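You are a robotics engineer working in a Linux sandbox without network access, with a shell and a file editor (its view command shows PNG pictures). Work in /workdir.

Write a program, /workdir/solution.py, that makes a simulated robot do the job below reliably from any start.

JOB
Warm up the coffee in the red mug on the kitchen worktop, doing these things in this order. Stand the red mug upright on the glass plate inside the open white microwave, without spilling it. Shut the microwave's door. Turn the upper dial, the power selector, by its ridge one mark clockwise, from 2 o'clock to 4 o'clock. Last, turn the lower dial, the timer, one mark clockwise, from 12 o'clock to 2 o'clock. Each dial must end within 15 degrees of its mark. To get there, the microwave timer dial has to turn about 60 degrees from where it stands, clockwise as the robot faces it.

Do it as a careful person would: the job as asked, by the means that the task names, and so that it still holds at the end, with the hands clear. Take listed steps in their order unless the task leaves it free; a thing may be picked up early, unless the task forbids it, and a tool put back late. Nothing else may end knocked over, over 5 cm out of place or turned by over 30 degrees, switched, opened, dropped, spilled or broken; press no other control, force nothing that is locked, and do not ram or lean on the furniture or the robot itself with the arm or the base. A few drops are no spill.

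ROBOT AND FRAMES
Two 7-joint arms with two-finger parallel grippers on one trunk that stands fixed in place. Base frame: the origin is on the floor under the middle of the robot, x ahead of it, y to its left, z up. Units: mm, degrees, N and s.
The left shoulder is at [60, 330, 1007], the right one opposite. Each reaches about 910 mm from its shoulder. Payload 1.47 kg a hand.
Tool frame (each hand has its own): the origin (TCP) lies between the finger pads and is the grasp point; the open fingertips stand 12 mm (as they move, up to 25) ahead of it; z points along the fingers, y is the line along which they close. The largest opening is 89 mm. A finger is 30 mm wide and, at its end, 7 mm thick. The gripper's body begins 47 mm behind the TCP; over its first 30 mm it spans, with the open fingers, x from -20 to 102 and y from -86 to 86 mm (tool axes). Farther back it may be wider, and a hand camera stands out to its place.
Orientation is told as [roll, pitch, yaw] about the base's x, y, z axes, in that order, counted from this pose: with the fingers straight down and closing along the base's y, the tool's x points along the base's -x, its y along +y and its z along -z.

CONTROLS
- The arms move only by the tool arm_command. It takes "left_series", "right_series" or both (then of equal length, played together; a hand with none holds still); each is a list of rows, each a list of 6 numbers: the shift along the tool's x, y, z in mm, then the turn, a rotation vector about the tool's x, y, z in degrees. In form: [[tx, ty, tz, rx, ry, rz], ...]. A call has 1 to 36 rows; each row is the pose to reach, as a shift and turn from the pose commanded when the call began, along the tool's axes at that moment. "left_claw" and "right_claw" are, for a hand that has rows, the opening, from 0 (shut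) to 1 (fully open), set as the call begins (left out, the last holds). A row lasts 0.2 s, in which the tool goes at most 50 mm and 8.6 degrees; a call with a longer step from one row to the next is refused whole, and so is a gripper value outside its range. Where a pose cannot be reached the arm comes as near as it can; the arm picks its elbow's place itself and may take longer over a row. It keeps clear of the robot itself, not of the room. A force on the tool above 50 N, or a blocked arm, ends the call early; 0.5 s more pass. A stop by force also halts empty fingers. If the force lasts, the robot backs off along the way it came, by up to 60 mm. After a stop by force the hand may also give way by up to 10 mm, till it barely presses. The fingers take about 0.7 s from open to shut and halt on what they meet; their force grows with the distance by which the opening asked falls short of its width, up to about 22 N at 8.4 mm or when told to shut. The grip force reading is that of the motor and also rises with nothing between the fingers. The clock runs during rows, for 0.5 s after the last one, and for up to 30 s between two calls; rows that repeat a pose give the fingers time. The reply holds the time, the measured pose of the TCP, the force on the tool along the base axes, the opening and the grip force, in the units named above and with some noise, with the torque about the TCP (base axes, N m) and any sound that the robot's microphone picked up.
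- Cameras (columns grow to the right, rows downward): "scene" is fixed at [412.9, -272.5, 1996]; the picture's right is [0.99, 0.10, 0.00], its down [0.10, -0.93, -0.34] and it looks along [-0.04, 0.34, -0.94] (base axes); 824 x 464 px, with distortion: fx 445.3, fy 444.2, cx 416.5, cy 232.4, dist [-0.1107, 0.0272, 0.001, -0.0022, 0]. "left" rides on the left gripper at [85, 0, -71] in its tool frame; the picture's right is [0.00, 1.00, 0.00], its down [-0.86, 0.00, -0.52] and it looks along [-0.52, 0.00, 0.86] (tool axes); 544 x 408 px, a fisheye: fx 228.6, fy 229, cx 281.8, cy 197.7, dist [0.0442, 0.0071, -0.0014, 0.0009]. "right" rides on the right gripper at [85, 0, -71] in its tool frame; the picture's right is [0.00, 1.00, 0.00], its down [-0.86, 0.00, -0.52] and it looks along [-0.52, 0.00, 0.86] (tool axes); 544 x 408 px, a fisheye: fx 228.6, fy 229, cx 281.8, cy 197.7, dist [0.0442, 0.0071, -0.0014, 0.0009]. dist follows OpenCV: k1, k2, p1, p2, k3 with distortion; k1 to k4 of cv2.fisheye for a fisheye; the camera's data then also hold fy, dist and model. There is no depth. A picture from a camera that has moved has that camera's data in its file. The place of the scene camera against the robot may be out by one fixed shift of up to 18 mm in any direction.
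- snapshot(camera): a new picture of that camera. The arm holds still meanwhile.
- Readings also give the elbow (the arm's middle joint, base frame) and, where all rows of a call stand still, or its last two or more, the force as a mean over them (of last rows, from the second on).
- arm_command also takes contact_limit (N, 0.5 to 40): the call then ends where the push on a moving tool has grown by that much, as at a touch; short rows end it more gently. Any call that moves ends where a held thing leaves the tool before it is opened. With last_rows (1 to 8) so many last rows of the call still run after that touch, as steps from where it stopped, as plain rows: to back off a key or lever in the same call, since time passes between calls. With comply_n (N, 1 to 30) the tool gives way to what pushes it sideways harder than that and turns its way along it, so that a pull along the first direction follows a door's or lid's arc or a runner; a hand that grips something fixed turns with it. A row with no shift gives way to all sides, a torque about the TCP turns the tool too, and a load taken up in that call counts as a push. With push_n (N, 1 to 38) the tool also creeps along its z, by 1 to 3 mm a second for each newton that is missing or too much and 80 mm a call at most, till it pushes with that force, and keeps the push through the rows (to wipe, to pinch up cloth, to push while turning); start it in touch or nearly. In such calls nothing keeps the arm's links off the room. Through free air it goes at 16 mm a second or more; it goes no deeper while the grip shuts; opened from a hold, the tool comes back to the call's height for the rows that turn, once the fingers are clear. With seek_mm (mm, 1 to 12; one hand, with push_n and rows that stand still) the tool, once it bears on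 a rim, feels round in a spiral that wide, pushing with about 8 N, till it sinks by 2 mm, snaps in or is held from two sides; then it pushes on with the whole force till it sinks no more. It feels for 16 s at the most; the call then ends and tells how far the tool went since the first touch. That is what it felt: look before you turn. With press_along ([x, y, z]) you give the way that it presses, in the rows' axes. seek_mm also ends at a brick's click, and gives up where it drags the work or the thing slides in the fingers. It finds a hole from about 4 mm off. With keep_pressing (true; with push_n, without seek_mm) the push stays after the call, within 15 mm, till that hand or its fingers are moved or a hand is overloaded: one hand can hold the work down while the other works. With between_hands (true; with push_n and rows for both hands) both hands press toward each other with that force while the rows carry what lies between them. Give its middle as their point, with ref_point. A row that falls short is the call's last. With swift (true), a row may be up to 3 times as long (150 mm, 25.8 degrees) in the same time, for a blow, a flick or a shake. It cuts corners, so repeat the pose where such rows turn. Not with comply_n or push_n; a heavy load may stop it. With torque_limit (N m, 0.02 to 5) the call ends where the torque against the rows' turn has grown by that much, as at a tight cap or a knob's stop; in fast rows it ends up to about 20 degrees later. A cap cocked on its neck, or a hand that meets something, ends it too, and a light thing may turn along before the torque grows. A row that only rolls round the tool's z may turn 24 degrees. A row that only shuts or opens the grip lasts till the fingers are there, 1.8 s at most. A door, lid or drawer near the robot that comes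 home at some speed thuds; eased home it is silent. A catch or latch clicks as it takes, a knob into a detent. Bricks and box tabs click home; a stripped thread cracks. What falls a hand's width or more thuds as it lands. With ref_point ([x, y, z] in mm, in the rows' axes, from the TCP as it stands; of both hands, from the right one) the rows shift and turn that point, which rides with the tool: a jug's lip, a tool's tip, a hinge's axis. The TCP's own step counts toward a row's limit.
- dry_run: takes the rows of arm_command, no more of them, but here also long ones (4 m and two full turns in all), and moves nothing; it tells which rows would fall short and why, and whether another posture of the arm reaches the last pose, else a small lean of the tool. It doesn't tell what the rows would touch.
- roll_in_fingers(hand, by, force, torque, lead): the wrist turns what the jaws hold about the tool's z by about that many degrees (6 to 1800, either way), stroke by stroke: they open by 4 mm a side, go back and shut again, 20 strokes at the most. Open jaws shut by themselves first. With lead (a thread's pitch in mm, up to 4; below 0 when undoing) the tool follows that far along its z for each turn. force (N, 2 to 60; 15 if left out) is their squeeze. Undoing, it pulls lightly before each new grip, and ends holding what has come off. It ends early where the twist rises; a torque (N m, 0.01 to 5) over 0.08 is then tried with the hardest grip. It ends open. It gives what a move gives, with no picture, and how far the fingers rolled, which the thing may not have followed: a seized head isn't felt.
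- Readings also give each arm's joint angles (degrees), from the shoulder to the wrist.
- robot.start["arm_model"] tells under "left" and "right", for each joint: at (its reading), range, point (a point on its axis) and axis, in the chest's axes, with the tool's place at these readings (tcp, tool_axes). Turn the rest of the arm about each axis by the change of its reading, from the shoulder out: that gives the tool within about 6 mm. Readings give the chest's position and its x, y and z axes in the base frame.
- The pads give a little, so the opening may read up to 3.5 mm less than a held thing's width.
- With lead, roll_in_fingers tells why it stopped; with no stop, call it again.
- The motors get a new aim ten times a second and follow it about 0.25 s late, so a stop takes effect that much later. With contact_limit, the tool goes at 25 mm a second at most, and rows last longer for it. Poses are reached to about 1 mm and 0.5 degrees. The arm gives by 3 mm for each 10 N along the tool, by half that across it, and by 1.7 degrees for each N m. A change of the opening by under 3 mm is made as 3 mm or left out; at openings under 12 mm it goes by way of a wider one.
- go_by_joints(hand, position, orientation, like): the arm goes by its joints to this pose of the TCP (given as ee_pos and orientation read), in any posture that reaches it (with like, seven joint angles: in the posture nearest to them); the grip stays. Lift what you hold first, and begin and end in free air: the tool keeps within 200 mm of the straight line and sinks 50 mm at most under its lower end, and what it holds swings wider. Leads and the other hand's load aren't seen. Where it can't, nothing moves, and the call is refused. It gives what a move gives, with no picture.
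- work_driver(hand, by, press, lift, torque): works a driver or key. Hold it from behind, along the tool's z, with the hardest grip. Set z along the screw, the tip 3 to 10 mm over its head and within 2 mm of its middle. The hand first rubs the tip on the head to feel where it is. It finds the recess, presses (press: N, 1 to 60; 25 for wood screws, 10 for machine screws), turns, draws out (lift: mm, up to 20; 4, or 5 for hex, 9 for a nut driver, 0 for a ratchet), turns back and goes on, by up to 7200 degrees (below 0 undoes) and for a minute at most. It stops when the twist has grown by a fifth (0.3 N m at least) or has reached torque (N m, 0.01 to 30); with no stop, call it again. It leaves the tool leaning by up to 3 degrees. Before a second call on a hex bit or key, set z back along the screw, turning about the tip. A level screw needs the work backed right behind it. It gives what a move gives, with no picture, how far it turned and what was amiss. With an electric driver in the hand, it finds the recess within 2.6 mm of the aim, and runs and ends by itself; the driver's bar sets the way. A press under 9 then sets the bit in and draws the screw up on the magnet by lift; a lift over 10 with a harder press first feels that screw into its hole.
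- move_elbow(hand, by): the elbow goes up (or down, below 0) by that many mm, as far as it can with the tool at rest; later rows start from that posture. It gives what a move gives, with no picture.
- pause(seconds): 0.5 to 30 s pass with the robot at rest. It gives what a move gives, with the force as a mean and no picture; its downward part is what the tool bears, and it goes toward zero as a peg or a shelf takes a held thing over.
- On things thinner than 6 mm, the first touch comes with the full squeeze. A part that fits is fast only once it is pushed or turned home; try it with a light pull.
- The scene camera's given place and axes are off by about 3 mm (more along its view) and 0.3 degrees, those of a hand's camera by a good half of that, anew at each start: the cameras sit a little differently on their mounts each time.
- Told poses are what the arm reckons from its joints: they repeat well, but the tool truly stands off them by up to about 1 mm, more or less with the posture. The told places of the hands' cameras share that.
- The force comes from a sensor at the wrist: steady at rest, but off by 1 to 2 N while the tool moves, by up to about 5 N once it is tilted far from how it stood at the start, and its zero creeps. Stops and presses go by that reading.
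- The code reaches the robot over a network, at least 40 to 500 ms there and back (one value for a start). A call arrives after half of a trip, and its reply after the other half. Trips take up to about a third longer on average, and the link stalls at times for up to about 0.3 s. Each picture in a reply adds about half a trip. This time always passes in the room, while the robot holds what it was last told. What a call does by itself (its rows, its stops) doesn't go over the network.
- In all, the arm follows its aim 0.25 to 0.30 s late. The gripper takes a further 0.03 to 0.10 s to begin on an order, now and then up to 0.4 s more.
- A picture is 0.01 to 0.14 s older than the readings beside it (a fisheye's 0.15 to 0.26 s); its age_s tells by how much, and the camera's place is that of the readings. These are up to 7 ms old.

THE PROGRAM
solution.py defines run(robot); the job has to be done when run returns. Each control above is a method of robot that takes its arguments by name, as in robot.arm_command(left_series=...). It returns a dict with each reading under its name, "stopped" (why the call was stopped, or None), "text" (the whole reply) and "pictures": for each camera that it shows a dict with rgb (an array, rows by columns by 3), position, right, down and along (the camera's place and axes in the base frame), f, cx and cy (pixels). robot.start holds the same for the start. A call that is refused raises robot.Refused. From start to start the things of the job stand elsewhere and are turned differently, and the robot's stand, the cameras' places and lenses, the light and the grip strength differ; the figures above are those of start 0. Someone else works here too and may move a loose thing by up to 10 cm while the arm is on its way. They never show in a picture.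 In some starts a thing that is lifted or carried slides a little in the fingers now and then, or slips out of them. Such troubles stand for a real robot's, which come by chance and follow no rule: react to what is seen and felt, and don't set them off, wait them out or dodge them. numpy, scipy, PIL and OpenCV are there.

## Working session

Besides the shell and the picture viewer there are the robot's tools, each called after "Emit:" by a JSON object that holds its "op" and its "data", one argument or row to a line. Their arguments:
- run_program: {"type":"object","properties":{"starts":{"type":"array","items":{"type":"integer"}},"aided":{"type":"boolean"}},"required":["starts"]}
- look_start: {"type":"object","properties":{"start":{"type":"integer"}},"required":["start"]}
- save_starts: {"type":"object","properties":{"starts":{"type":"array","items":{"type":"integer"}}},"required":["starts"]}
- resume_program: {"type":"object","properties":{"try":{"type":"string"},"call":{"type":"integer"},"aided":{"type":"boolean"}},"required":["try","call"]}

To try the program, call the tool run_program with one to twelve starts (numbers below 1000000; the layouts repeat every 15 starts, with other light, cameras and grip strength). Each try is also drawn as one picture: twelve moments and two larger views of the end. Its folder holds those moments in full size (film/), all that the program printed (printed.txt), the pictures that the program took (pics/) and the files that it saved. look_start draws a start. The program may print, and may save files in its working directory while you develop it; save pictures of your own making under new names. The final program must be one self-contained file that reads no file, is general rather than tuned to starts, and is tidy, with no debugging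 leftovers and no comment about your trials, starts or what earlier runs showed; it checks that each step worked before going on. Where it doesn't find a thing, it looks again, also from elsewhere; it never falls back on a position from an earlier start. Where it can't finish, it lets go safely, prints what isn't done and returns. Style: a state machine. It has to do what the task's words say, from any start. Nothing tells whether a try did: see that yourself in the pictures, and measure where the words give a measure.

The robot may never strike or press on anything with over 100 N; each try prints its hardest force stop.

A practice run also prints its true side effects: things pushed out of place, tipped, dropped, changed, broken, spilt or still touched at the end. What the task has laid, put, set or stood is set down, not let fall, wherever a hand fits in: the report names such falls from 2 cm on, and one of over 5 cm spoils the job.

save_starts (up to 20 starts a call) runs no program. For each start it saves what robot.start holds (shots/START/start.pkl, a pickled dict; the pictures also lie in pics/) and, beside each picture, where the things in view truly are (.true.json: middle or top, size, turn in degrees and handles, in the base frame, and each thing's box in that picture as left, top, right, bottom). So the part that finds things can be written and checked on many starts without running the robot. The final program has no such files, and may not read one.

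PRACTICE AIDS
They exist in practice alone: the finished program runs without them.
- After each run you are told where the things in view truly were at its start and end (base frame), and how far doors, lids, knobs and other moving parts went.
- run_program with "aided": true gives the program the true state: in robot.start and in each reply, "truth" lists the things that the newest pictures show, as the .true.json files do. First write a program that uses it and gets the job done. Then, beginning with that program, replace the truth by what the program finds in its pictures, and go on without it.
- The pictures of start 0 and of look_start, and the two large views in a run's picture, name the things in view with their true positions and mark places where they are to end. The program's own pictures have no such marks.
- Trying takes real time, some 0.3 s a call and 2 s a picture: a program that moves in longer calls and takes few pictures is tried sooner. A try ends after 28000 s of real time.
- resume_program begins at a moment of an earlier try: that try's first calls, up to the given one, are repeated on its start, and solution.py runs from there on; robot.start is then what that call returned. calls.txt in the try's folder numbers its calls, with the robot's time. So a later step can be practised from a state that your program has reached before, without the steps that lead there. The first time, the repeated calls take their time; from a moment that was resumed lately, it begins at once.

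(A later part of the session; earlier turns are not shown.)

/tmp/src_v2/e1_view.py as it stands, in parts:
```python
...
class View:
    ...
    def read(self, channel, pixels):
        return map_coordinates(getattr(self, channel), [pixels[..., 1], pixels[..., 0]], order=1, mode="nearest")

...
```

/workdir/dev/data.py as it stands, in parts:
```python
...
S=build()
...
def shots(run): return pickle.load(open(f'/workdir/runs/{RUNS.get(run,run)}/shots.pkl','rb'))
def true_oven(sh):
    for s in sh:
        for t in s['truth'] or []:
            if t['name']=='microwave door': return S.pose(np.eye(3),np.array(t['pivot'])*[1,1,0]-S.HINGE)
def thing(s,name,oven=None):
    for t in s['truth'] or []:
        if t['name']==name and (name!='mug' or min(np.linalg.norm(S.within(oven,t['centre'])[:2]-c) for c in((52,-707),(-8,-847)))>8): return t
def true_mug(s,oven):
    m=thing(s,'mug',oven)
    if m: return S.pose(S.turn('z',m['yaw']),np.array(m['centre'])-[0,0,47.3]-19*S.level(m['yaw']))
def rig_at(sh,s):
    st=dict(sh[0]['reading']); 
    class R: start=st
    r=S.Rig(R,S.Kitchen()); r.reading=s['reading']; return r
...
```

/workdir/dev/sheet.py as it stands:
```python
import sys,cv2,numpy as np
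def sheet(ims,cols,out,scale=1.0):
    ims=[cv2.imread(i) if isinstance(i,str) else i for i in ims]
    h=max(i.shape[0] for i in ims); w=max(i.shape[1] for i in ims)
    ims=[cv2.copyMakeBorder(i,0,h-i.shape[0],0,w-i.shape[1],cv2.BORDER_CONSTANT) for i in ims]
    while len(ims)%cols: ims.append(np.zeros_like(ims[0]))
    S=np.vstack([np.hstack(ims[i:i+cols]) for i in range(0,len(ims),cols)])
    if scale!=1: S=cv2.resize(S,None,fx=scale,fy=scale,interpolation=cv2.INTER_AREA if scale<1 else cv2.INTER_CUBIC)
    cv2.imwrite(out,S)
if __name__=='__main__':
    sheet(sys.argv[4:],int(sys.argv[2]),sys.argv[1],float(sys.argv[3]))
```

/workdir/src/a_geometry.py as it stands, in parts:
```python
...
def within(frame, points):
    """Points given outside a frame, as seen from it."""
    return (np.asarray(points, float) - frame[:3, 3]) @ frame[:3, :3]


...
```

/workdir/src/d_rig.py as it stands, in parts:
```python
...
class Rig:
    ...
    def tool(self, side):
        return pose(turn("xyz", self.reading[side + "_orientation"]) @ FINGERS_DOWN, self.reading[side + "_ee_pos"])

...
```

Emit:
{"op": "run_program", "data": {
  "starts": [15,16,17,18,19,20],
  "aided": true
}}

```text
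start 15: the program ran to its end; ended at 249 s after 112 calls; force stops 0; side effects: none; picture: runs/009_start15/film.png
truly, at the start (base frame, mm): mug middle [586.0, -223.0, 957.0], turned 167.0 degrees; microwave plate top [834.0, 227.0, 902.0], turned -90.0 degrees; microwave door middle [482.0, 394.0, 991.0], turned to 90.0 degrees (shut 0.0, open 100.0); microwave power dial middle [640.0, 6.0, 1044.0], turned to 60.0 degrees (shut 0.0, open 180.0); microwave timer dial middle [640.0, 6.0, 947.0], turned to 0.0 degrees (shut 0.0, open 300.0); mug middle [646.0, -620.0, 957.0], turned -60.0 degrees; mug middle [706.0, -480.0, 957.0], turned -120.0 degrees; pod lid middle [739.0, -300.0, 1148.0], turned to -0.0 degrees (shut 0.0, open 85.0); used coffee pod middle [766.0, -630.0, 923.0], turned -150.0 degrees
truly, at the end (base frame, mm): mug middle [829.0, 230.0, 949.0], turned 154.0 degrees; microwave door middle [668.0, 236.0, 991.0], turned to -0.0 degrees (shut 0.0, open 100.0); microwave power dial middle [640.0, 6.0, 1044.0], turned to 120.1 degrees (shut 0.0, open 180.0); microwave timer dial middle [640.0, 6.0, 947.0], turned to 59.8 degrees (shut 0.0, open 300.0)
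truly, parts that move: microwave door turns from 0 (shut) to 100 (open) degrees: 90 at the start, -0 to 90 on the way, -0 at the end; microwave power dial turns from 0 (shut) to 180 (open) degrees: 60 at the start, 59.9 to 120.1 on the way, 120.1 at the end; microwave timer dial turns from 0 (shut) to 300 (open) degrees: 0 at the start, 0 to 66 on the way, 59.8 at the end; pod lid turns from 0 (shut) to 85 (open) degrees: -0 at the start, -0 to -0 on the way, -0 at the end; coffee maker power button slides from 0 (shut) to 3 (open) mm: -0 at the start, -0 to -0 on the way, -0 at the end; brew button slides from 0 (shut) to 3 (open) mm: -0 at the start, -0 to -0 on the way, -0 at the end; top drawer slides from 0 (shut) to 455 (open) mm: 0 at the start, 0 to 0 on the way, 0 at the end; second drawer slides from 0 (shut) to 455 (open) mm: 0 at the start, 0 to 0 on the way, 0 at the end
The coffee is warming up.
cpu 14 sag [-0.7, -0.6, -1.8, -1.7]

start 16: the program ran to its end; ended at 285 s after 115 calls; force stops 0; side effects: none; picture: runs/009_start16/film.png
truly, at the start (base frame, mm): mug middle [447.0, -512.0, 957.0], turned 137.0 degrees; microwave plate top [733.0, -23.0, 902.0], turned -90.0 degrees; microwave door middle [382.0, 144.0, 991.0], turned to 90.0 degrees (shut 0.0, open 100.0); microwave power dial middle [540.0, -244.0, 1044.0], turned to 60.0 degrees (shut 0.0, open 180.0); microwave timer dial middle [540.0, -244.0, 947.0], turned to 0.0 degrees (shut 0.0, open 300.0); tea towel middle [692.0, -70.0, 1123.0], its own corners [[806.0, 97.0, 1121.0], [801.0, 95.0, 1123.0], [802.0, 88.0, 1124.0], [802.0, 83.0, 1126.0]], 27% lying open
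truly, at the end (base frame, mm): mug middle [728.0, -21.0, 949.0], turned -170.0 degrees; microwave door middle [568.0, -14.0, 991.0], turned to -0.0 degrees (shut 0.0, open 100.0); microwave power dial middle [540.0, -244.0, 1044.0], turned to 119.8 degrees (shut 0.0, open 180.0); microwave timer dial middle [540.0, -244.0, 947.0], turned to 59.7 degrees (shut 0.0, open 300.0); pod lid middle [639.0, -550.0, 1148.0], turned to -0.0 degrees (shut 0.0, open 85.0)
truly, parts that move: microwave door turns from 0 (shut) to 100 (open) degrees: 90 at the start, -0 to 90 on the way, -0 at the end; microwave power dial turns from 0 (shut) to 180 (open) degrees: 60 at the start, 59.1 to 119.8 on the way, 119.8 at the end; microwave timer dial turns from 0 (shut) to 300 (open) degrees: 0 at the start, 0 to 66.2 on the way, 59.7 at the end; pod lid turns from 0 (shut) to 85 (open) degrees: -0 at the start, -0 to -0 on the way, -0 at the end; coffee maker power button slides from 0 (shut) to 3 (open) mm: -0 at the start, -0 to -0 on the way, -0 at the end; brew button slides from 0 (shut) to 3 (open) mm: -0 at the start, -0 to -0 on the way, -0 at the end; top drawer slides from 0 (shut) to 455 (open) mm: 0 at the start, 0 to 0 on the way, 0 at the end; second drawer slides from 0 (shut) to 455 (open) mm: 0 at the start, 0 to 0 on the way, 0 at the end
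The coffee is warming up.
cpu 15 sag [-0.6, -1.0, -0.1, -0.0]

start 17: the program ran to its end; ended at 281 s after 111 calls; force stops 0; side effects: none; picture: runs/009_start17/film.png
truly, at the start (base frame, mm): mug middle [525.0, -424.0, 957.0], turned 153.0 degrees; microwave plate top [833.0, 228.0, 902.0], turned -90.0 degrees; microwave door middle [482.0, 394.0, 991.0], turned to 90.0 degrees (shut 0.0, open 100.0); microwave power dial middle [640.0, 7.0, 1044.0], turned to 60.0 degrees (shut 0.0, open 180.0); microwave timer dial middle [640.0, 7.0, 947.0], turned to 0.0 degrees (shut 0.0, open 300.0)
truly, at the end (base frame, mm): mug middle [830.0, 225.0, 949.0], turned 174.0 degrees; microwave door middle [668.0, 236.0, 991.0], turned to -0.0 degrees (shut 0.0, open 100.0); microwave power dial middle [640.0, 7.0, 1044.0], turned to 120.0 degrees (shut 0.0, open 180.0); microwave timer dial middle [640.0, 7.0, 947.0], turned to 59.7 degrees (shut 0.0, open 300.0)
truly, parts that move: microwave door turns from 0 (shut) to 100 (open) degrees: 90 at the start, -0 to 90 on the way, -0 at the end; microwave power dial turns from 0 (shut) to 180 (open) degrees: 60 at the start, 59.7 to 120 on the way, 120 at the end; microwave timer dial turns from 0 (shut) to 300 (open) degrees: 0 at the start, 0 to 66 on the way, 59.7 at the end; pod lid turns from 0 (shut) to 85 (open) degrees: -0 at the start, -0 to -0 on the way, -0 at the end; coffee maker power button slides from 0 (shut) to 3 (open) mm: -0 at the start, -0 to -0 on the way, -0 at the end; brew button slides from 0 (shut) to 3 (open) mm: -0 at the start, -0 to -0 on the way, -0 at the end; kettle lid turns from 0 (shut) to 82 (open) degrees: -0 at the start, -0 to -0 on the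 way, -0 at the end; kettle switch turns from 0 (shut) to 14 (open) degrees: 0 at the start, 0 to 0 on the way, 0 at the end
The coffee is warming up.
cpu 24 sag [-1.0, -0.6, -1.3, -1.2]

start 18: the program ran to its end; ended at 222 s after 87 calls; force stops 0; side effects: none; picture: runs/009_start18/film.png
truly, at the start (base frame, mm): mug middle [626.0, -337.0, 957.0], turned -31.0 degrees; microwave plate top [934.0, 227.0, 902.0], turned -90.0 degrees; microwave door middle [582.0, 394.0, 991.0], turned to 90.0 degrees (shut 0.0, open 100.0); microwave power dial middle [740.0, 6.0, 1044.0], turned to 60.0 degrees (shut 0.0, open 180.0); microwave timer dial middle [740.0, 6.0, 947.0], turned to 0.0 degrees (shut 0.0, open 300.0)
truly, at the end (base frame, mm): mug middle [934.0, 232.0, 949.0], turned 124.0 degrees; microwave door middle [768.0, 236.0, 991.0], turned to -0.0 degrees (shut 0.0, open 100.0); microwave power dial middle [740.0, 6.0, 1044.0], turned to 119.7 degrees (shut 0.0, open 180.0); microwave timer dial middle [740.0, 6.0, 947.0], turned to 60.0 degrees (shut 0.0, open 300.0)
truly, parts that move: microwave door turns from 0 (shut) to 100 (open) degrees: 90 at the start, -0 to 90 on the way, -0 at the end; microwave power dial turns from 0 (shut) to 180 (open) degrees: 60 at the start, 60 to 119.7 on the way, 119.7 at the end; microwave timer dial turns from 0 (shut) to 300 (open) degrees: 0 at the start, 0 to 66.2 on the way, 60 at the end; pod lid turns from 0 (shut) to 85 (open) degrees: -0 at the start, -0 to -0 on the way, -0 at the end; brew button slides from 0 (shut) to 3 (open) mm: -0 at the start, -0 to -0 on the way, -0 at the end; top drawer slides from 0 (shut) to 455 (open) mm: 0 at the start, 0 to 0 on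 the way, 0 at the end; second drawer slides from 0 (shut) to 455 (open) mm: 0 at the start, 0 to 0 on the way, 0 at the end; microwave turntable turns from 0 (shut) to 90 (open) degrees: 0 at the start, 0 to 489.7 on the way, 489.7 at the end
The coffee is warming up.
cpu 13 sag [0.4, 0.1]

start 19: the program ran to its end; ended at 270 s after 112 calls; force stops 0; side effects: none; picture: runs/009_start19/film.png
truly, at the start (base frame, mm): mug middle [595.0, -233.0, 957.0], turned 159.0 degrees; microwave plate top [884.0, 277.0, 902.0], turned -90.0 degrees; microwave door middle [532.0, 444.0, 991.0], turned to 90.0 degrees (shut 0.0, open 100.0); microwave power dial middle [690.0, 56.0, 1044.0], turned to 60.0 degrees (shut 0.0, open 180.0); microwave timer dial middle [690.0, 56.0, 947.0], turned to 0.0 degrees (shut 0.0, open 300.0); mug middle [696.0, -570.0, 957.0], turned -60.0 degrees; mug middle [756.0, -430.0, 957.0], turned -120.0 degrees
truly, at the end (base frame, mm): mug middle [881.0, 279.0, 949.0], turned 152.0 degrees; microwave door middle [718.0, 286.0, 991.0], turned to -0.0 degrees (shut 0.0, open 100.0); microwave power dial middle [690.0, 56.0, 1044.0], turned to 119.9 degrees (shut 0.0, open 180.0); microwave timer dial middle [690.0, 56.0, 947.0], turned to 59.8 degrees (shut 0.0, open 300.0)
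truly, parts that move: microwave door turns from 0 (shut) to 100 (open) degrees: 90 at the start, -0 to 90 on the way, -0 at the end; microwave power dial turns from 0 (shut) to 180 (open) degrees: 60 at the start, 59.9 to 120 on the way, 119.9 at the end; microwave timer dial turns from 0 (shut) to 300 (open) degrees: 0 at the start, 0 to 65.9 on the way, 59.8 at the end; pod lid turns from 0 (shut) to 85 (open) degrees: -0 at the start, -0 to -0 on the way, -0 at the end; coffee maker power button slides from 0 (shut) to 3 (open) mm: -0 at the start, -0 to -0 on the way, -0 at the end; brew button slides from 0 (shut) to 3 (open) mm: -0 at the start, -0 to -0 on the way, -0 at the end; top drawer slides from 0 (shut) to 455 (open) mm: 0 at the start, 0 to 0 on the way, 0 at the end; second drawer slides from 0 (shut) to 455 (open) mm: 0 at the start, 0 to 0 on the way, 0 at the end
The coffee is warming up.
cpu 25 sag [-2.0, -2.0, -0.4, -0.4]

start 20: the program ran to its end; ended at 221 s after 88 calls; force stops 0; side effects: none; picture: runs/009_start20/film.png
truly, at the start (base frame, mm): mug middle [459.0, -333.0, 957.0], turned -62.0 degrees; microwave plate top [734.0, 227.0, 902.0], turned -90.0 degrees; microwave door middle [382.0, 394.0, 991.0], turned to 90.0 degrees (shut 0.0, open 100.0); microwave power dial middle [540.0, 6.0, 1044.0], turned to 60.0 degrees (shut 0.0, open 180.0); microwave timer dial middle [540.0, 6.0, 947.0], turned to 0.0 degrees (shut 0.0, open 300.0); tea towel middle [692.0, 180.0, 1123.0], its own corners [[806.0, 347.0, 1121.0], [801.0, 345.0, 1123.0], [802.0, 338.0, 1124.0], [802.0, 333.0, 1126.0]], 27% lying open; pod lid middle [639.0, -300.0, 1148.0], turned to -0.0 degrees (shut 0.0, open 85.0)
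truly, at the end (base frame, mm): mug middle [740.0, 228.0, 949.0], turned 51.0 degrees; microwave door middle [568.0, 236.0, 991.0], turned to -0.0 degrees (shut 0.0, open 100.0); microwave power dial middle [540.0, 6.0, 1044.0], turned to 119.9 degrees (shut 0.0, open 180.0); microwave timer dial middle [540.0, 6.0, 947.0], turned to 60.4 degrees (shut 0.0, open 300.0); mug middle [546.0, -620.0, 957.0], turned -60.0 degrees
truly, parts that move: microwave door turns from 0 (shut) to 100 (open) degrees: 90 at the start, -0 to 90 on the way, -0 at the end; microwave power dial turns from 0 (shut) to 180 (open) degrees: 60 at the start, 60 to 119.9 on the way, 119.9 at the end; microwave timer dial turns from 0 (shut) to 300 (open) degrees: 0 at the start, 0 to 65.9 on the way, 60.4 at the end; pod lid turns from 0 (shut) to 85 (open) degrees: -0 at the start, -0 to -0 on the way, -0 at the end; brew button slides from 0 (shut) to 3 (open) mm: -0 at the start, -0 to -0 on the way, -0 at the end; microwave turntable turns from 0 (shut) to 90 (open) degrees: 0 at the start, 0 to 354.1 on the way, 354.1 at the end; top drawer slides from 0 (shut) to 455 (open) mm: 0 at the start, 0 to 0 on the way, 0 at the end; second drawer slides from 0 (shut) to 455 (open) mm: 0 at the start, 0 to 0 on the way, 0 at the end
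The coffee is warming up.
cpu 10 sag [-0.8, -0.6]
```

```bash
cd /workdir/runs; grep -E "set_mug_down.*(STOP|contact)|shut_door.*contact|turn_dial.*STOP" 009_start15/log.txt 009_start18/log.txt | sed -E 's/^009_start//; s/ M=\[[^]]*\]//; s/ q=\[[^]]*\]//; s/arm_c //' | cut -c1-330; cat > ../dev/summ.py <<'E'
import sys,re,glob,numpy as np
for d in sorted(glob.glob('/workdir/runs/'+sys.argv[1]+'*')):
    try: N=open(d+'/notes.txt').read(); L=open(d+'/log.txt').read()
    except OSError: continue
    me=[l.split()[-1] for l in N.split('\n') if 'mount_error' in l]
    b=[re.sub(r'_move|[\[\]\',]|right|left','',l.split('-> ')[1]).replace('room','').split() for l in N.split('\n') if 'begin -> ' in l and 'None' not in l]
    hands=''.join(l.split('-> ')[1][0] for l in N.split('\n') if 'begin -> ' in l and 'None' not in l)
    F=max(np.linalg.norm(eval(m)) for m in re.findall(r'F=(\[[^]]*\])',L))
    lines=N.split('\n'); q=[]
    for i,l in enumerate(lines):
        if 'fit_mug' in l and 'fit_mug' not in lines[i+1] and 'refit_held' not in lines[i+1]: q.append(float(l.split()[-1]))
        if 'refit_held' in l: q.append(max(float(x.split()[-1]) for x in lines[i-4:i]))
    print(d.split('/')[-1],'mount',me,hands,'rooms',[x[0] for x in b],'Fmax',round(F),'minq',sorted(q)[:2],'clicks',L.count('click'),'thud',L.count('thud'))
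E
python3 ../dev/summ.py 009
```

```text
15/log.txt:33 set_mug_down t=60.9 right {'right_series': 6, 'contact_limit': 5} p=[534.8, -199.8, 989.6] F=[0.1, 0.1, -3.9] w=77.2
15/log.txt:34 set_mug_down t=63.5 right {'right_series': 14, 'contact_limit': 2.5} p=[534.7, -199.1, 983.3] F=[0.0, 0.2, -2.3] w=77.2 STOP stopped in row 10 (right hand): the force on the tool changed by as much as was asked; the commanded pose now lies on the row's line, as far along as the tool got stopped in row 10 (right han
15/log.txt:64 set_mug_down t=128.9 left {'left_series': 6, 'contact_limit': 5} p=[820.4, 223.7, 949.5] F=[-0.3, -0.8, -4.0] w=76.0
15/log.txt:65 set_mug_down t=131.4 left {'left_series': 14, 'contact_limit': 2.5} p=[820.8, 224.7, 944.0] F=[-0.5, -0.2, -2.7] w=76.0 STOP stopped in row 9 (left hand): the force on the tool changed by as much as was asked; the commanded pose now lies on the row's line, as far along as the tool got stopped in row 9 (left hand): 
15/log.txt:78 shut_door t=170.1 left {'left_series': 20, 'contact_limit': 25} p=[630.5, 156.7, 1101.0] F=[-11.1, 1.7, 1.5] w=0.0 heard: click
15/log.txt:90 turn_dial t=194.5 left {'left_series': 18, 'contact_limit': 3} p=[606.9, 5.5, 1043.1] F=[-0.8, -0.4, 0.1] w=20.0 STOP stopped in row 13 (left hand): the force on the tool changed by as much as was asked; the commanded pose now lies on the row's line, as far along as the tool got stopped in row 13 (left hand): the f
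15/log.txt:102 turn_dial t=218.7 left {'left_series': 18, 'contact_limit': 3} p=[607.1, 6.3, 946.8] F=[-1.2, -0.1, -0.3] w=19.5 STOP stopped in row 13 (left hand): the force on the tool changed by as much as was asked; the commanded pose now lies on the row's line, as far along as the tool got stopped in row 13 (left hand): the 
18/log.txt:40 set_mug_down t=106.5 left {'left_series': 6, 'contact_limit': 5} p=[918.2, 227.0, 951.3] F=[-1.6, -0.7, -4.6] w=77.1
18/log.txt:41 set_mug_down t=109.2 left {'left_series': 14, 'contact_limit': 2.5} p=[918.6, 226.4, 944.3] F=[-1.6, -1.1, -3.1] w=77.1 STOP stopped in row 10 (left hand): the force on the tool changed by as much as was asked; the commanded pose now lies on the row's line, as far along as the tool got stopped in row 10 (left hand)
18/log.txt:54 shut_door t=144.4 left {'left_series': 19, 'contact_limit': 25} p=[727.0, 157.9, 1101.3] F=[-7.5, 0.3, 0.3] w=0.0 heard: click
18/log.txt:64 turn_dial t=167.3 left {'left_series': 18, 'contact_limit': 3} p=[706.8, 5.0, 1043.9] F=[-1.9, -1.0, -0.9] w=20.1 STOP stopped in row 15 (left hand): the force on the tool changed by as much as was asked; the commanded pose now lies on the row's line, as far along as the tool got stopped in row 15 (left hand): the 
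18/log.txt:76 turn_dial t=191.9 left {'left_series': 18, 'contact_limit': 3} p=[706.7, 4.8, 946.8] F=[-2.2, -0.6, -1.0] w=19.8 STOP stopped in row 14 (left hand): the force on the tool changed by as much as was asked; the commanded pose now lies on the row's line, as far along as the tool got stopped in row 14 (left hand): the f
009_start15 mount ['0.98', '0.83'] rrrllll rooms ['207', '207', '31', '43', '126', '151', '64'] Fmax 11 minq [0.75, 0.77] clicks 2 thud 0
009_start16 mount ['1.0', '0.93'] rrrlll rooms ['167', '75', '32', '93', '76', '64'] Fmax 10 minq [0.8, 0.86] clicks 2 thud 0
009_start17 mount ['0.93', '0.85'] rrrllll rooms ['207', '181', '103', '43', '126', '151', '64'] Fmax 11 minq [0.8, 0.8] clicks 2 thud 0
009_start18 mount ['0.96', '0.87'] rrllll rooms ['207', '192', '55', '132', '151', '64'] Fmax 8 minq [0.82, 0.89] clicks 2 thud 0
009_start19 mount ['1.0', '0.92'] rrrllll rooms ['207', '207', '70', '42', '126', '151', '64'] Fmax 12 minq [0.82, 0.82] clicks 2 thud 0
009_start20 mount ['1.0', '0.82'] rllll rooms ['190', '46', '94', '151', '64'] Fmax 13 minq [0.83, 0.89] clicks 2 thud 0
```

Emit:
{"op": "run_program", "data": {
  "starts": [21,22,23,25,26,27,28,29],
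  "aided": true
}}

```text
start 21: the program ran to its end; ended at 298 s after 112 calls; force stops 0; side effects: none; picture: runs/010_start21/film.png
truly, at the start (base frame, mm): mug middle [625.0, -376.0, 957.0], turned 72.0 degrees; microwave plate top [933.0, 228.0, 902.0], turned -90.0 degrees; microwave door middle [582.0, 394.0, 991.0], turned to 90.0 degrees (shut 0.0, open 100.0); microwave power dial middle [740.0, 7.0, 1044.0], turned to 60.0 degrees (shut 0.0, open 180.0); microwave timer dial middle [740.0, 7.0, 947.0], turned to 0.0 degrees (shut 0.0, open 300.0)
truly, at the end (base frame, mm): mug middle [940.0, 220.0, 949.0], turned -107.0 degrees; microwave door middle [768.0, 236.0, 991.0], turned to -0.0 degrees (shut 0.0, open 100.0); microwave power dial middle [740.0, 7.0, 1044.0], turned to 119.7 degrees (shut 0.0, open 180.0); microwave timer dial middle [740.0, 7.0, 947.0], turned to 59.4 degrees (shut 0.0, open 300.0)
truly, parts that move: microwave door turns from 0 (shut) to 100 (open) degrees: 90 at the start, -0 to 90 on the way, -0 at the end; microwave power dial turns from 0 (shut) to 180 (open) degrees: 60 at the start, 60 to 119.7 on the way, 119.7 at the end; microwave timer dial turns from 0 (shut) to 300 (open) degrees: 0 at the start, 0 to 65.9 on the way, 59.4 at the end; pod lid turns from 0 (shut) to 85 (open) degrees: -0 at the start, -0 to -0 on the way, -0 at the end; coffee maker power button slides from 0 (shut) to 3 (open) mm: -0 at the start, -0 to -0 on the way, -0 at the end; top drawer slides from 0 (shut) to 455 (open) mm: 0 at the start, 0 to 0 on the way, 0 at the end; brew button slides from 0 (shut) to 3 (open) mm: -0 at the start, -0 to -0 on the way, -0 at the end; second drawer slides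 from 0 (shut) to 455 (open) mm: 0 at the start, 0 to 0 on the way, 0 at the end
The coffee is warming up.
cpu 31 sag [-0.8, -1.1, 0.2, 0.2]

start 22: the program ran to its end; ended at 240 s after 106 calls; force stops 0; side effects: none; picture: runs/010_start22/film.png
truly, at the start (base frame, mm): mug middle [536.0, -348.0, 957.0], turned 88.0 degrees; microwave plate top [834.0, 227.0, 902.0], turned -90.0 degrees; microwave door middle [482.0, 394.0, 991.0], turned to 90.0 degrees (shut 0.0, open 100.0); microwave power dial middle [640.0, 6.0, 1044.0], turned to 60.0 degrees (shut 0.0, open 180.0); microwave timer dial middle [640.0, 6.0, 947.0], turned to 0.0 degrees (shut 0.0, open 300.0); pod lid middle [739.0, -300.0, 1148.0], turned to -0.0 degrees (shut 0.0, open 85.0)
truly, at the end (base frame, mm): mug middle [827.0, 227.0, 949.0], turned 139.0 degrees; microwave door middle [668.0, 236.0, 991.0], turned to -0.0 degrees (shut 0.0, open 100.0); microwave power dial middle [640.0, 6.0, 1044.0], turned to 119.7 degrees (shut 0.0, open 180.0); microwave timer dial middle [640.0, 6.0, 947.0], turned to 60.0 degrees (shut 0.0, open 300.0)
truly, parts that move: microwave door turns from 0 (shut) to 100 (open) degrees: 90 at the start, -0 to 90 on the way, -0 at the end; microwave power dial turns from 0 (shut) to 180 (open) degrees: 60 at the start, 59.3 to 119.7 on the way, 119.7 at the end; microwave timer dial turns from 0 (shut) to 300 (open) degrees: 0 at the start, 0 to 65.9 on the way, 60 at the end; pod lid turns from 0 (shut) to 85 (open) degrees: -0 at the start, -0 to -0 on the way, -0 at the end; brew button slides from 0 (shut) to 3 (open) mm: -0 at the start, -0 to -0 on the way, -0 at the end; top drawer slides from 0 (shut)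 to 455 (open) mm: 0 at the start, 0 to 0 on the way, 0 at the end; second drawer slides from 0 (shut) to 455 (open) mm: 0 at the start, 0 to 0 on the way, 0 at the end; microwave turntable turns from 0 (shut) to 90 (open) degrees: 0 at the start, 0 to 353.1 on the way, 353.1 at the end
The coffee is warming up.
cpu 26 sag [-0.7, -0.3, -1.5, -1.3]

start 23: the program ran to its end; ended at 252 s after 108 calls; force stops 0; side effects: none; picture: runs/010_start23/film.png
truly, at the start (base frame, mm): mug middle [509.0, -346.0, 957.0], turned 85.0 degrees; microwave plate top [834.0, 227.0, 902.0], turned -90.0 degrees; microwave door middle [482.0, 394.0, 991.0], turned to 90.0 degrees (shut 0.0, open 100.0); microwave power dial middle [640.0, 6.0, 1044.0], turned to 60.0 degrees (shut 0.0, open 180.0); microwave timer dial middle [640.0, 6.0, 947.0], turned to 0.0 degrees (shut 0.0, open 300.0)
truly, at the end (base frame, mm): mug middle [829.0, 228.0, 949.0], turned 160.0 degrees; microwave door middle [668.0, 236.0, 991.0], turned to -0.0 degrees (shut 0.0, open 100.0); microwave power dial middle [640.0, 6.0, 1044.0], turned to 120.0 degrees (shut 0.0, open 180.0); microwave timer dial middle [640.0, 6.0, 947.0], turned to 60.2 degrees (shut 0.0, open 300.0)
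truly, parts that move: microwave door turns from 0 (shut) to 100 (open) degrees: 90 at the start, -0 to 90 on the way, -0 at the end; microwave power dial turns from 0 (shut) to 180 (open) degrees: 60 at the start, 59.1 to 120 on the way, 120 at the end; microwave timer dial turns from 0 (shut) to 300 (open) degrees: 0 at the start, 0 to 66.4 on the way, 60.2 at the end; pod lid turns from 0 (shut) to 85 (open) degrees: -0 at the start, -0 to -0 on the way, -0 at the end; brew button slides from 0 (shut) to 3 (open) mm: -0 at the start, -0 to -0 on the way, -0 at the end; top drawer slides from 0 (shut) to 455 (open) mm: 0 at the start, 0 to 0 on the way, 0 at the end; second drawer slides from 0 (shut) to 455 (open) mm: 0 at the start, 0 to 0 on the way, 0 at the end; microwave turntable turns from 0 (shut) to 90 (open) degrees: 0 at the start, 0 to 351.5 on the way, 351.5 at the end
The coffee is warming up.
cpu 26 sag [-1.2, -0.7, -2.3, -2.0]

start 25: the program ran to its end; ended at 284 s after 95 calls; force stops 0; side effects: none; picture: runs/010_start25/film.png
truly, at the start (base frame, mm): mug middle [421.0, -379.0, 957.0], turned -36.0 degrees; microwave plate top [733.0, 228.0, 902.0], turned -90.0 degrees; microwave door middle [382.0, 394.0, 991.0], turned to 90.0 degrees (shut 0.0, open 100.0); microwave power dial middle [540.0, 7.0, 1044.0], turned to 60.0 degrees (shut 0.0, open 180.0); microwave timer dial middle [540.0, 7.0, 947.0], turned to 0.0 degrees (shut 0.0, open 300.0); pod lid middle [639.0, -300.0, 1148.0], turned to -0.0 degrees (shut 0.0, open 85.0); tea towel middle [692.0, 180.0, 1123.0], its own corners [[806.0, 347.0, 1121.0], [801.0, 345.0, 1123.0], [802.0, 338.0, 1124.0], [802.0, 334.0, 1126.0]], 27% lying open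; coffee maker power button middle [736.0, -268.0, 1114.0], slid to -0.0 (shut 0.0, open 3.0); brew button middle [736.0, -332.0, 1114.0], slid to -0.0 (shut 0.0, open 3.0); pod coffee maker middle [730.0, -300.0, 1036.0], turned -90.0 degrees
truly, at the end (base frame, mm): mug middle [737.0, 222.0, 949.0], turned -111.0 degrees; microwave door middle [568.0, 236.0, 991.0], turned to -0.0 degrees (shut 0.0, open 100.0); microwave power dial middle [540.0, 7.0, 1044.0], turned to 120.0 degrees (shut 0.0, open 180.0); microwave timer dial middle [540.0, 7.0, 947.0], turned to 58.4 degrees (shut 0.0, open 300.0); mug middle [546.0, -620.0, 957.0], turned -60.0 degrees
truly, parts that move: microwave door turns from 0 (shut) to 100 (open) degrees: 90 at the start, -0 to 90 on the way, -0 at the end; microwave power dial turns from 0 (shut) to 180 (open) degrees: 60 at the start, 58.8 to 120 on the way, 120 at the end; microwave timer dial turns from 0 (shut) to 300 (open) degrees: 0 at the start, 0 to 65.2 on the way, 58.4 at the end; pod lid turns from 0 (shut) to 85 (open) degrees: -0 at the start, -0 to -0 on the way, -0 at the end; coffee maker power button slides from 0 (shut) to 3 (open) mm: -0 at the start, -0 to -0 on the way, -0 at the end; brew button slides from 0 (shut) to 3 (open) mm: -0 at the start, -0 to -0 on the way, -0 at the end; top drawer slides from 0 (shut) to 455 (open) mm: 0 at the start, 0 to 0 on the way, 0 at the end; microwave turntable turns from 0 (shut) to 90 (open) degrees: 0 at the start, 0 to 388.4 on the way, 388.4 at the end
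The coffee is warming up.
cpu 14 sag [1.1, 1.1]

start 26: the program ran to its end; ended at 319 s after 118 calls; force stops 0; side effects: none; picture: runs/010_start26/film.png
truly, at the start (base frame, mm): mug middle [630.0, -182.0, 957.0], turned 50.0 degrees; microwave plate top [934.0, 227.0, 902.0], turned -90.0 degrees; microwave door middle [582.0, 394.0, 991.0], turned to 90.0 degrees (shut 0.0, open 100.0); microwave power dial middle [740.0, 6.0, 1044.0], turned to 60.0 degrees (shut 0.0, open 180.0); microwave timer dial middle [740.0, 6.0, 947.0], turned to 0.0 degrees (shut 0.0, open 300.0)
truly, at the end (base frame, mm): mug middle [943.0, 212.0, 949.0], turned -109.0 degrees; microwave door middle [768.0, 236.0, 991.0], turned to -0.0 degrees (shut 0.0, open 100.0); microwave power dial middle [740.0, 6.0, 1044.0], turned to 120.1 degrees (shut 0.0, open 180.0); microwave timer dial middle [740.0, 6.0, 947.0], turned to 59.2 degrees (shut 0.0, open 300.0)
truly, parts that move: microwave door turns from 0 (shut) to 100 (open) degrees: 90 at the start, -0 to 90 on the way, -0 at the end; microwave power dial turns from 0 (shut) to 180 (open) degrees: 60 at the start, 58.8 to 120.1 on the way, 120.1 at the end; microwave timer dial turns from 0 (shut) to 300 (open) degrees: 0 at the start, 0 to 65.7 on the way, 59.2 at the end; pod lid turns from 0 (shut) to 85 (open) degrees: -0 at the start, -0 to -0 on the way, -0 at the end; brew button slides from 0 (shut) to 3 (open) mm: -0 at the start, -0 to -0 on the way, -0 at the end; top drawer slides from 0 (shut) to 455 (open) mm: 0 at the start, 0 to 0 on the way, 0 at the end; second drawer slides from 0 (shut) to 455 (open) mm: 0 at the start, 0 to 0 on the way, 0 at the end; microwave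 turntable turns from 0 (shut) to 90 (open) degrees: 0 at the start, 0 to 378.5 on the way, 378.5 at the end
The coffee is warming up.
cpu 34 sag [-0.1, -0.4, 0.1, 4.1]

start 27: the program ran to its end; ended at 366 s after 147 calls; force stops 0; side effects: none; picture: runs/010_start27/film.png
truly, at the start (base frame, mm): mug middle [671.0, -288.0, 957.0], turned -92.0 degrees; microwave plate top [934.0, 227.0, 902.0], turned -90.0 degrees; microwave door middle [582.0, 394.0, 991.0], turned to 90.0 degrees (shut 0.0, open 100.0); microwave power dial middle [740.0, 6.0, 1044.0], turned to 60.0 degrees (shut 0.0, open 180.0); microwave timer dial middle [740.0, 6.0, 947.0], turned to 0.0 degrees (shut 0.0, open 300.0); mug middle [746.0, -620.0, 957.0], turned -60.0 degrees
truly, at the end (base frame, mm): mug middle [930.0, 226.0, 949.0], turned 168.0 degrees; microwave door middle [768.0, 236.0, 991.0], turned to -0.0 degrees (shut 0.0, open 100.0); microwave power dial middle [740.0, 6.0, 1044.0], turned to 120.2 degrees (shut 0.0, open 180.0); microwave timer dial middle [740.0, 6.0, 947.0], turned to 59.8 degrees (shut 0.0, open 300.0)
truly, parts that move: microwave door turns from 0 (shut) to 100 (open) degrees: 90 at the start, -0 to 90 on the way, -0 at the end; microwave power dial turns from 0 (shut) to 180 (open) degrees: 60 at the start, 58.9 to 120.3 on the way, 120.2 at the end; microwave timer dial turns from 0 (shut) to 300 (open) degrees: 0 at the start, 0 to 66 on the way, 59.8 at the end; pod lid turns from 0 (shut) to 85 (open) degrees: -0 at the start, -0 to -0 on the way, -0 at the end; coffee maker power button slides from 0 (shut) to 3 (open) mm: -0 at the start, -0 to -0 on the way, -0 at the end; brew button slides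 from 0 (shut) to 3 (open) mm: -0 at the start, -0 to -0 on the way, -0 at the end; top drawer slides from 0 (shut) to 455 (open) mm: 0 at the start, 0 to 0 on the way, 0 at the end; microwave turntable turns from 0 (shut) to 90 (open) degrees: 0 at the start, 0 to 362 on the way, 362 at the end
Setback: the mug slides in the fingers
Setback: the left hand was stopped: stopped in row 8 (left hand): the held thing left the tool; the commanded pose is now the measured one
The coffee is warming up.
cpu 34 sag [-0.1, 4.1, -0.7, 25.2, 25.2, 25.2, 25.2, 25.2, 25.2, 25.2, 25.2, 25.2, 25.2, 25.2, 25.2, 25.2, 25.2, 25.2, 25.2, 25.2, 25.2, 25.2, 25.2, 25.2, 25.2, 25.2, 25.2, 25.2, 25.2, 25.2, 25.2, 25.2, 25.2, 25.2, -1.0, -1.0]

start 28: the program ran to its end; ended at 215 s after 83 calls; force stops 0; side effects: none; picture: runs/010_start28/film.png
truly, at the start (base frame, mm): mug middle [595.0, -191.0, 957.0], turned 29.0 degrees; microwave plate top [884.0, 277.0, 902.0], turned -90.0 degrees; microwave door middle [532.0, 444.0, 991.0], turned to 90.0 degrees (shut 0.0, open 100.0); microwave power dial middle [690.0, 56.0, 1044.0], turned to 60.0 degrees (shut 0.0, open 180.0); microwave timer dial middle [690.0, 56.0, 947.0], turned to 0.0 degrees (shut 0.0, open 300.0); mug middle [696.0, -570.0, 957.0], turned -60.0 degrees; mug middle [756.0, -430.0, 957.0], turned -120.0 degrees
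truly, at the end (base frame, mm): mug middle [883.0, 270.0, 949.0], turned -135.0 degrees; microwave door middle [718.0, 286.0, 991.0], turned to -0.0 degrees (shut 0.0, open 100.0); microwave power dial middle [690.0, 56.0, 1044.0], turned to 120.2 degrees (shut 0.0, open 180.0); microwave timer dial middle [690.0, 56.0, 947.0], turned to 59.6 degrees (shut 0.0, open 300.0)
truly, parts that move: microwave door turns from 0 (shut) to 100 (open) degrees: 90 at the start, -0 to 90 on the way, -0 at the end; microwave power dial turns from 0 (shut) to 180 (open) degrees: 60 at the start, 60 to 120.2 on the way, 120.2 at the end; microwave timer dial turns from 0 (shut) to 300 (open) degrees: 0 at the start, 0 to 66 on the way, 59.6 at the end; pod lid turns from 0 (shut) to 85 (open) degrees: -0 at the start, -0 to -0 on the way, -0 at the end; top drawer slides from 0 (shut) to 455 (open) mm: 0 at the start, 0 to 0 on the way, 0 at the end; second drawer slides from 0 (shut) to 455 (open) mm: 0 at the start, 0 to 0 on the way, 0 at the end; microwave turntable turns from 0 (shut) to 90 (open) degrees: 0 at the start, 0 to 379.8 on the way, 379.8 at the end; coffee maker power button slides from 0 (shut) to 3 (open) mm: -0 at the start, -0 to -0 on the way, -0 at the end
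The coffee is warming up.
cpu 15 sag [-1.4, -1.3]

start 29: the program ran to its end; ended at 284 s after 112 calls; force stops 0; side effects: none; picture: runs/010_start29/film.png
truly, at the start (base frame, mm): mug middle [605.0, -417.0, 957.0], turned 169.0 degrees; microwave plate top [883.0, -23.0, 902.0], turned -90.0 degrees; microwave door middle [532.0, 144.0, 991.0], turned to 90.0 degrees (shut 0.0, open 100.0); microwave power dial middle [690.0, -244.0, 1044.0], turned to 60.0 degrees (shut 0.0, open 180.0); microwave timer dial middle [690.0, -244.0, 947.0], turned to 0.0 degrees (shut 0.0, open 300.0)
truly, at the end (base frame, mm): mug middle [887.0, -21.0, 949.0], turned 100.0 degrees; microwave door middle [718.0, -14.0, 991.0], turned to -0.0 degrees (shut 0.0, open 100.0); microwave power dial middle [690.0, -244.0, 1044.0], turned to 119.9 degrees (shut 0.0, open 180.0); microwave timer dial middle [690.0, -244.0, 947.0], turned to 60.2 degrees (shut 0.0, open 300.0)
truly, parts that move: microwave door turns from 0 (shut) to 100 (open) degrees: 90 at the start, -0 to 90 on the way, -0 at the end; microwave power dial turns from 0 (shut) to 180 (open) degrees: 60 at the start, 59.5 to 119.9 on the way, 119.9 at the end; microwave timer dial turns from 0 (shut) to 300 (open) degrees: 0 at the start, 0 to 66 on the way, 60.2 at the end; pod lid turns from 0 (shut) to 85 (open) degrees: -0 at the start, -0 to -0 on the way, -0 at the end; coffee maker power button slides from 0 (shut) to 3 (open) mm: -0 at the start, -0 to -0 on the way, -0 at the end; top drawer slides from 0 (shut) to 455 (open) mm: 0 at the start, 0 to 0 on the way, 0 at the end; second drawer slides from 0 (shut) to 455 (open) mm: 0 at the start, 0 to 0 on the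 way, 0 at the end; microwave turntable turns from 0 (shut) to 90 (open) degrees: 0 at the start, 0 to 369.3 on the way, 369.3 at the end
The coffee is warming up.
cpu 35 sag [-0.9, -0.9, -0.7, -0.6]
```

```bash
cd /workdir/runs; grep -E "carry_mug|put_back|back_off|set_mug_down" 010_start27/log.txt | grep -v pause | sed -E 's/ q=\[[^]]*\]//; s/arm_c //; s/the commanded pose.*//' | cut -c1-230 | sed -n 1,32p; cat > /tmp/ih.py <<'E'
import sys; sys.path.insert(0,'/workdir/dev')
from data import *
np.set_printoptions(suppress=True,precision=1)
run=sys.argv[1]; sh=shots(run); o=true_oven(sh)
for i,s in enumerate(sh):
    m=thing(s,'mug',o)
    if m and s['tag'] in('take_mug','carry_mug','put_back','set_mug_down','find_mug'):
        T=rig_at(sh,s).tool(s['camera']); M=true_mug(s,o)
        print(i,s['tag'],s['reading']['clock'],'foot(oven)',S.within(o,M[:3,3]),'tilt',m['tilt'],'yaw',m['yaw'],'tcp-foot',T[:3,3]-M[:3,3],'w',s['reading'][s['camera']+'_width'])
E
python3 /tmp/ih.py 010_start27
```

```text
20 carry_mug t=55.6 right {'right_series': 4} p=[671.9, -269.4, 1002.7] F=[-0.3, 0.2, -3.5] M=[-0.02, -0.04, 0.01] w=77.2
22 carry_mug snapshot right #9
23 carry_mug t=64.0 right {'right_series': 30} p=[628.3, -221.5, 1004.4] F=[0.3, 0.0, -3.7] M=[-0.01, 0.05, 0.0] w=77.2
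25 carry_mug snapshot right #10
26 carry_mug t=67.2 right {'right_series': 2, 'contact_limit': 6} p=[633.2, -198.5, 1004.0] F=[-0.1, 0.3, -3.7] M=[-0.05, -0.01, 0.0] w=77.2
28 set_mug_down snapshot right #11
29 set_mug_down t=70.3 right {'right_series': 4, 'contact_limit': 5} p=[633.1, -198.6, 994.1] F=[0.0, 0.2, -3.6] M=[-0.03, 0.02, 0.01] w=77.2
30 set_mug_down t=72.9 right {'right_series': 14, 'contact_limit': 2.5} p=[633.3, -198.4, 988.0] F=[-0.1, 0.3, -2.3] M=[-0.03, -0.04, 0.01] w=77.2 STOP stopped in row 10 (right hand): the force on the tool changed by as much as wa
32 set_mug_down snapshot right #12
33 set_mug_down t=76.3 right {'right_series': 5, 'right_claw': 1.0} p=[633.3, -198.4, 988.0] F=[-0.1, 0.2, 0.0] M=[-0.05, -0.01, 0.0] w=88.7
34 set_mug_down t=79.2 right {'right_series': 11} p=[632.4, -198.9, 1092.7] F=[-0.2, 0.3, 0.0] M=[-0.06, -0.02, 0.0] w=88.7
36 set_mug_down snapshot right #13
52 carry_mug t=123.7 left {'left_series': 5} p=[631.5, -197.4, 973.1] F=[0.1, -0.3, -4.8] M=[0.03, -0.15, 0.0] w=76.0
54 carry_mug snapshot left #17
55 carry_mug t=132.1 left {'left_series': 31} p=[685.3, 185.9, 964.6] F=[0.0, -0.7, -4.2] M=[0.01, -0.1, 0.06] w=77.2
57 carry_mug snapshot left #18
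58 put_back t=135.3 left {'left_series': 5, 'left_claw': 0.0} p=[685.4, 185.9, 964.8] F=[0.2, -0.6, -4.6] M=[0.02, -0.14, 0.04] w=77.2
59 put_back t=137.8 left {'left_series': 28} p=[674.8, 175.0, 991.7] F=[0.3, -0.4, -0.8] M=[0.02, -0.15, 0.03] w=0.0 STOP stopped in row 8 (left hand): the held thing left the tool; 
60 put_back t=139.5 left {'left_series': 5, 'left_claw': 0.0} p=[674.8, 175.0, 991.6] F=[0.2, -0.4, -0.9] M=[0.02, -0.16, 0.02] w=0.0
61 back_off t=141.8 left {'left_series': 5, 'left_claw': 1.0} p=[674.8, 175.0, 991.6] F=[0.2, -0.6, -0.9] M=[0.03, -0.17, 0.04] w=88.7
62 back_off t=144.4 left {'left_series': 9} p=[591.2, 160.1, 1000.9] F=[-0.2, -0.3, -1.0] M=[0.01, -0.19, 0.01] w=88.7
91 carry_mug t=229.1 left {'left_series': 14} p=[687.6, 187.2, 965.1] F=[-0.2, -0.9, -4.5] M=[0.03, -0.12, 0.09] w=76.8
93 carry_mug snapshot left #24
94 carry_mug t=231.6 left {'left_series': 1} p=[685.5, 186.3, 965.2] F=[0.4, -0.4, -4.5] M=[0.03, -0.11, 0.04] w=76.8
96 carry_mug snapshot left #25
97 carry_mug t=243.4 left {'left_series': 15, 'contact_limit': 6} p=[917.5, 226.5, 965.7] F=[0.0, -0.7, -4.2] M=[0.02, -0.08, 0.06] w=76.8
99 set_mug_down snapshot left #26
100 set_mug_down t=246.8 left {'left_series': 6, 'contact_limit': 5} p=[917.3, 226.8, 949.9] F=[0.2, -0.5, -4.2] M=[0.01, -0.08, 0.03] w=76.8
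101 set_mug_down t=249.3 left {'left_series': 13, 'contact_limit': 2.5} p=[918.4, 226.6, 943.7] F=[0.6, -0.9, -3.1] M=[0.0, -0.09, 0.11] w=76.8 STOP stopped in row 9 (left hand): the force on the tool changed by as much as was ask
103 set_mug_down snapshot left #27
104 set_mug_down t=252.8 left {'left_series': 5, 'left_claw': 1.0} p=[918.4, 226.6, 943.6] F=[0.1, -0.7, -0.3] M=[0.01, -0.07, 0.07] w=88.7
105 set_mug_down t=258.3 left {'left_series': 24} p=[685.8, 185.7, 958.2] F=[0.3, -1.1, -0.8] M=[0.05, -0.14, 0.13] w=88.7
5 find_mug 13.2 foot(oven) [ -82.3 -496.   909.7] tilt 0 yaw -92.0 tcp-foot [-166.4  -30.   290.3] w 88.7
6 take_mug 43.3 foot(oven) [ -82.3 -496.   909.7] tilt 0 yaw -92.0 tcp-foot [ -1.1  -3.1 183.1] w 88.7
7 take_mug 46.8 foot(oven) [ -82.3 -496.   909.7] tilt 0 yaw -92.0 tcp-foot [  0.3  -1.  124.9] w 88.7
8 take_mug 51.8 foot(oven) [ -82.3 -496.   909.7] tilt 0 yaw -92.0 tcp-foot [-0.2 -0.7 73.4] w 88.7
9 carry_mug 56.7 foot(oven) [ -81.3 -496.   929.7] tilt 1 yaw -92.0 tcp-foot [-0.7 -0.3 73.5] w 77.2
10 carry_mug 65.2 foot(oven) [-126.7 -448.3  926.7] tilt 1 yaw 10.0 tcp-foot [ 1.  -0.4 77.2] w 77.2
11 set_mug_down 68.4 foot(oven) [-121.7 -425.3  926.7] tilt 1 yaw 10.0 tcp-foot [ 0.7 -0.3 77.4] w 77.2
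12 set_mug_down 74.0 foot(oven) [-121.7 -425.3  910.7] tilt 1 yaw 10.0 tcp-foot [ 1.  -0.1 77.3] w 77.2
13 set_mug_down 80.4 foot(oven) [-122.7 -425.3  909.7] tilt 0 yaw 10.0 tcp-foot [  1.1  -0.4 183.3] w 88.7
14 take_mug 108.4 foot(oven) [-122.7 -425.3  909.7] tilt 0 yaw 10.0 tcp-foot [-97.7 -17.2 152.4] w 88.7
15 take_mug 112.9 foot(oven) [-122.7 -425.3  909.7] tilt 0 yaw 10.0 tcp-foot [-82.8 -12.8  52.7] w 88.7
16 take_mug 119.6 foot(oven) [-122.7 -425.3  909.7] tilt 0 yaw 10.0 tcp-foot [ 0.5  0.5 41.7] w 88.7
17 carry_mug 124.9 foot(oven) [-123.7 -424.3  931.7] tilt 0 yaw 10.0 tcp-foot [ 1.2 -0.1 41.3] w 76.0
18 carry_mug 133.3 foot(oven) [-70.7 -42.3 896.7] tilt 1 yaw 10.0 tcp-foot [ 2.1  1.2 68.1] w 77.2
19 find_mug 157.0 foot(oven) [-67.5 -40.3 849.7] tilt 0 yaw 13.0 tcp-foot [-181.9  -37.6  350.5] w 88.7
20 find_mug 179.8 foot(oven) [-67.5 -40.3 849.7] tilt 0 yaw 13.0 tcp-foot [ -84.7 -141.7  350. ] w 88.7
21 take_mug 212.1 foot(oven) [-67.5 -40.3 849.7] tilt 0 yaw 13.0 tcp-foot [-95.6 -20.3 153. ] w 88.7
22 take_mug 216.5 foot(oven) [-67.5 -40.3 849.7] tilt 0 yaw 13.0 tcp-foot [-81.5 -14.   51.6] w 88.7
23 take_mug 223.2 foot(oven) [-67.5 -40.3 849.7] tilt 0 yaw 13.0 tcp-foot [ 1.3  0.3 42.2] w 88.7
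24 carry_mug 230.3 foot(oven) [-67.4 -40.6 923.7] tilt 1 yaw 14.0 tcp-foot [ 1.   0.8 41.3] w 76.8
25 carry_mug 232.7 foot(oven) [-69.5 -41.3 923.7] tilt 0 yaw 13.0 tcp-foot [ 1.1  0.4 41.5] w 76.8
26 set_mug_down 244.5 foot(oven) [162.5  -1.3 924.7] tilt 1 yaw 13.0 tcp-foot [ 1.2  1.1 41.2] w 76.8
27 set_mug_down 250.5 foot(oven) [163.5  -1.3 902.7] tilt 1 yaw 13.0 tcp-foot [ 0.8  0.9 41. ] w 76.8
28 set_mug_down 259.6 foot(oven) [163.5  -1.3 901.7] tilt 0 yaw 13.0 tcp-foot [-231.6  -40.    56.4] w 88.7
```

```bash
cat > /workdir/dev/slides.py <<'E'
import sys; sys.path.insert(0,'/workdir/dev')
from data import *
import os
for d in sorted(sum([glob.glob(f'/workdir/runs/{a}*') for a in sys.argv[1:]],[])):
    run=os.path.basename(d)
    try: sh=shots(run)
    except OSError: continue
    o=true_oven(sh)
    if o is None: continue
    first=None; moved=0; sl=[]; z0=None; picked=False
    for s in sh:
        M=true_mug(s,o)
        if M is None: continue
        if first is None: first=M[:3,3]
        held=s['camera']!='scene' and 70<s['reading'][s['camera']+'_width']<85
        if held:
            picked=True
            z=s['reading'][s['camera']+'_ee_pos'][2]-M[2,3]
            if z0 is None: z0=73 if rig_at(sh,s).tool(s['camera'])[2,2]<-.8 else 42; sl.append([])
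            sl[-1].append(int(round(z-z0)))
        else: z0=None
        if not picked: moved=max(moved,np.linalg.norm(M[:3,3]-first))
    if moved>3 or max([0]+sum(sl,[]))>1: print(run,int(run.split('start')[1])%15,'moved',round(moved),sl)
E
python3 /workdir/dev/slides.py 005 006 007 008 009 010
```

```text
006_start4 4 moved 0 [[-1, -1], [0, 5, 6]]
006_start5 5 moved 0 [[0, 2, 1]]
006_start6 6 moved 0 [[0, -1], [0, 4, 3]]
007_start10 10 moved 0 [[-1, -1, 4]]
007_start12 12 moved 0 [[0, 14]]
010_start26 11 moved 0 [[0, 0, 0, 0], [0, 6, 5, 6]]
010_start27 12 moved 0 [[0, 4, 4, 4], [-1, 26], [-1, 0, -1, -1]]
```

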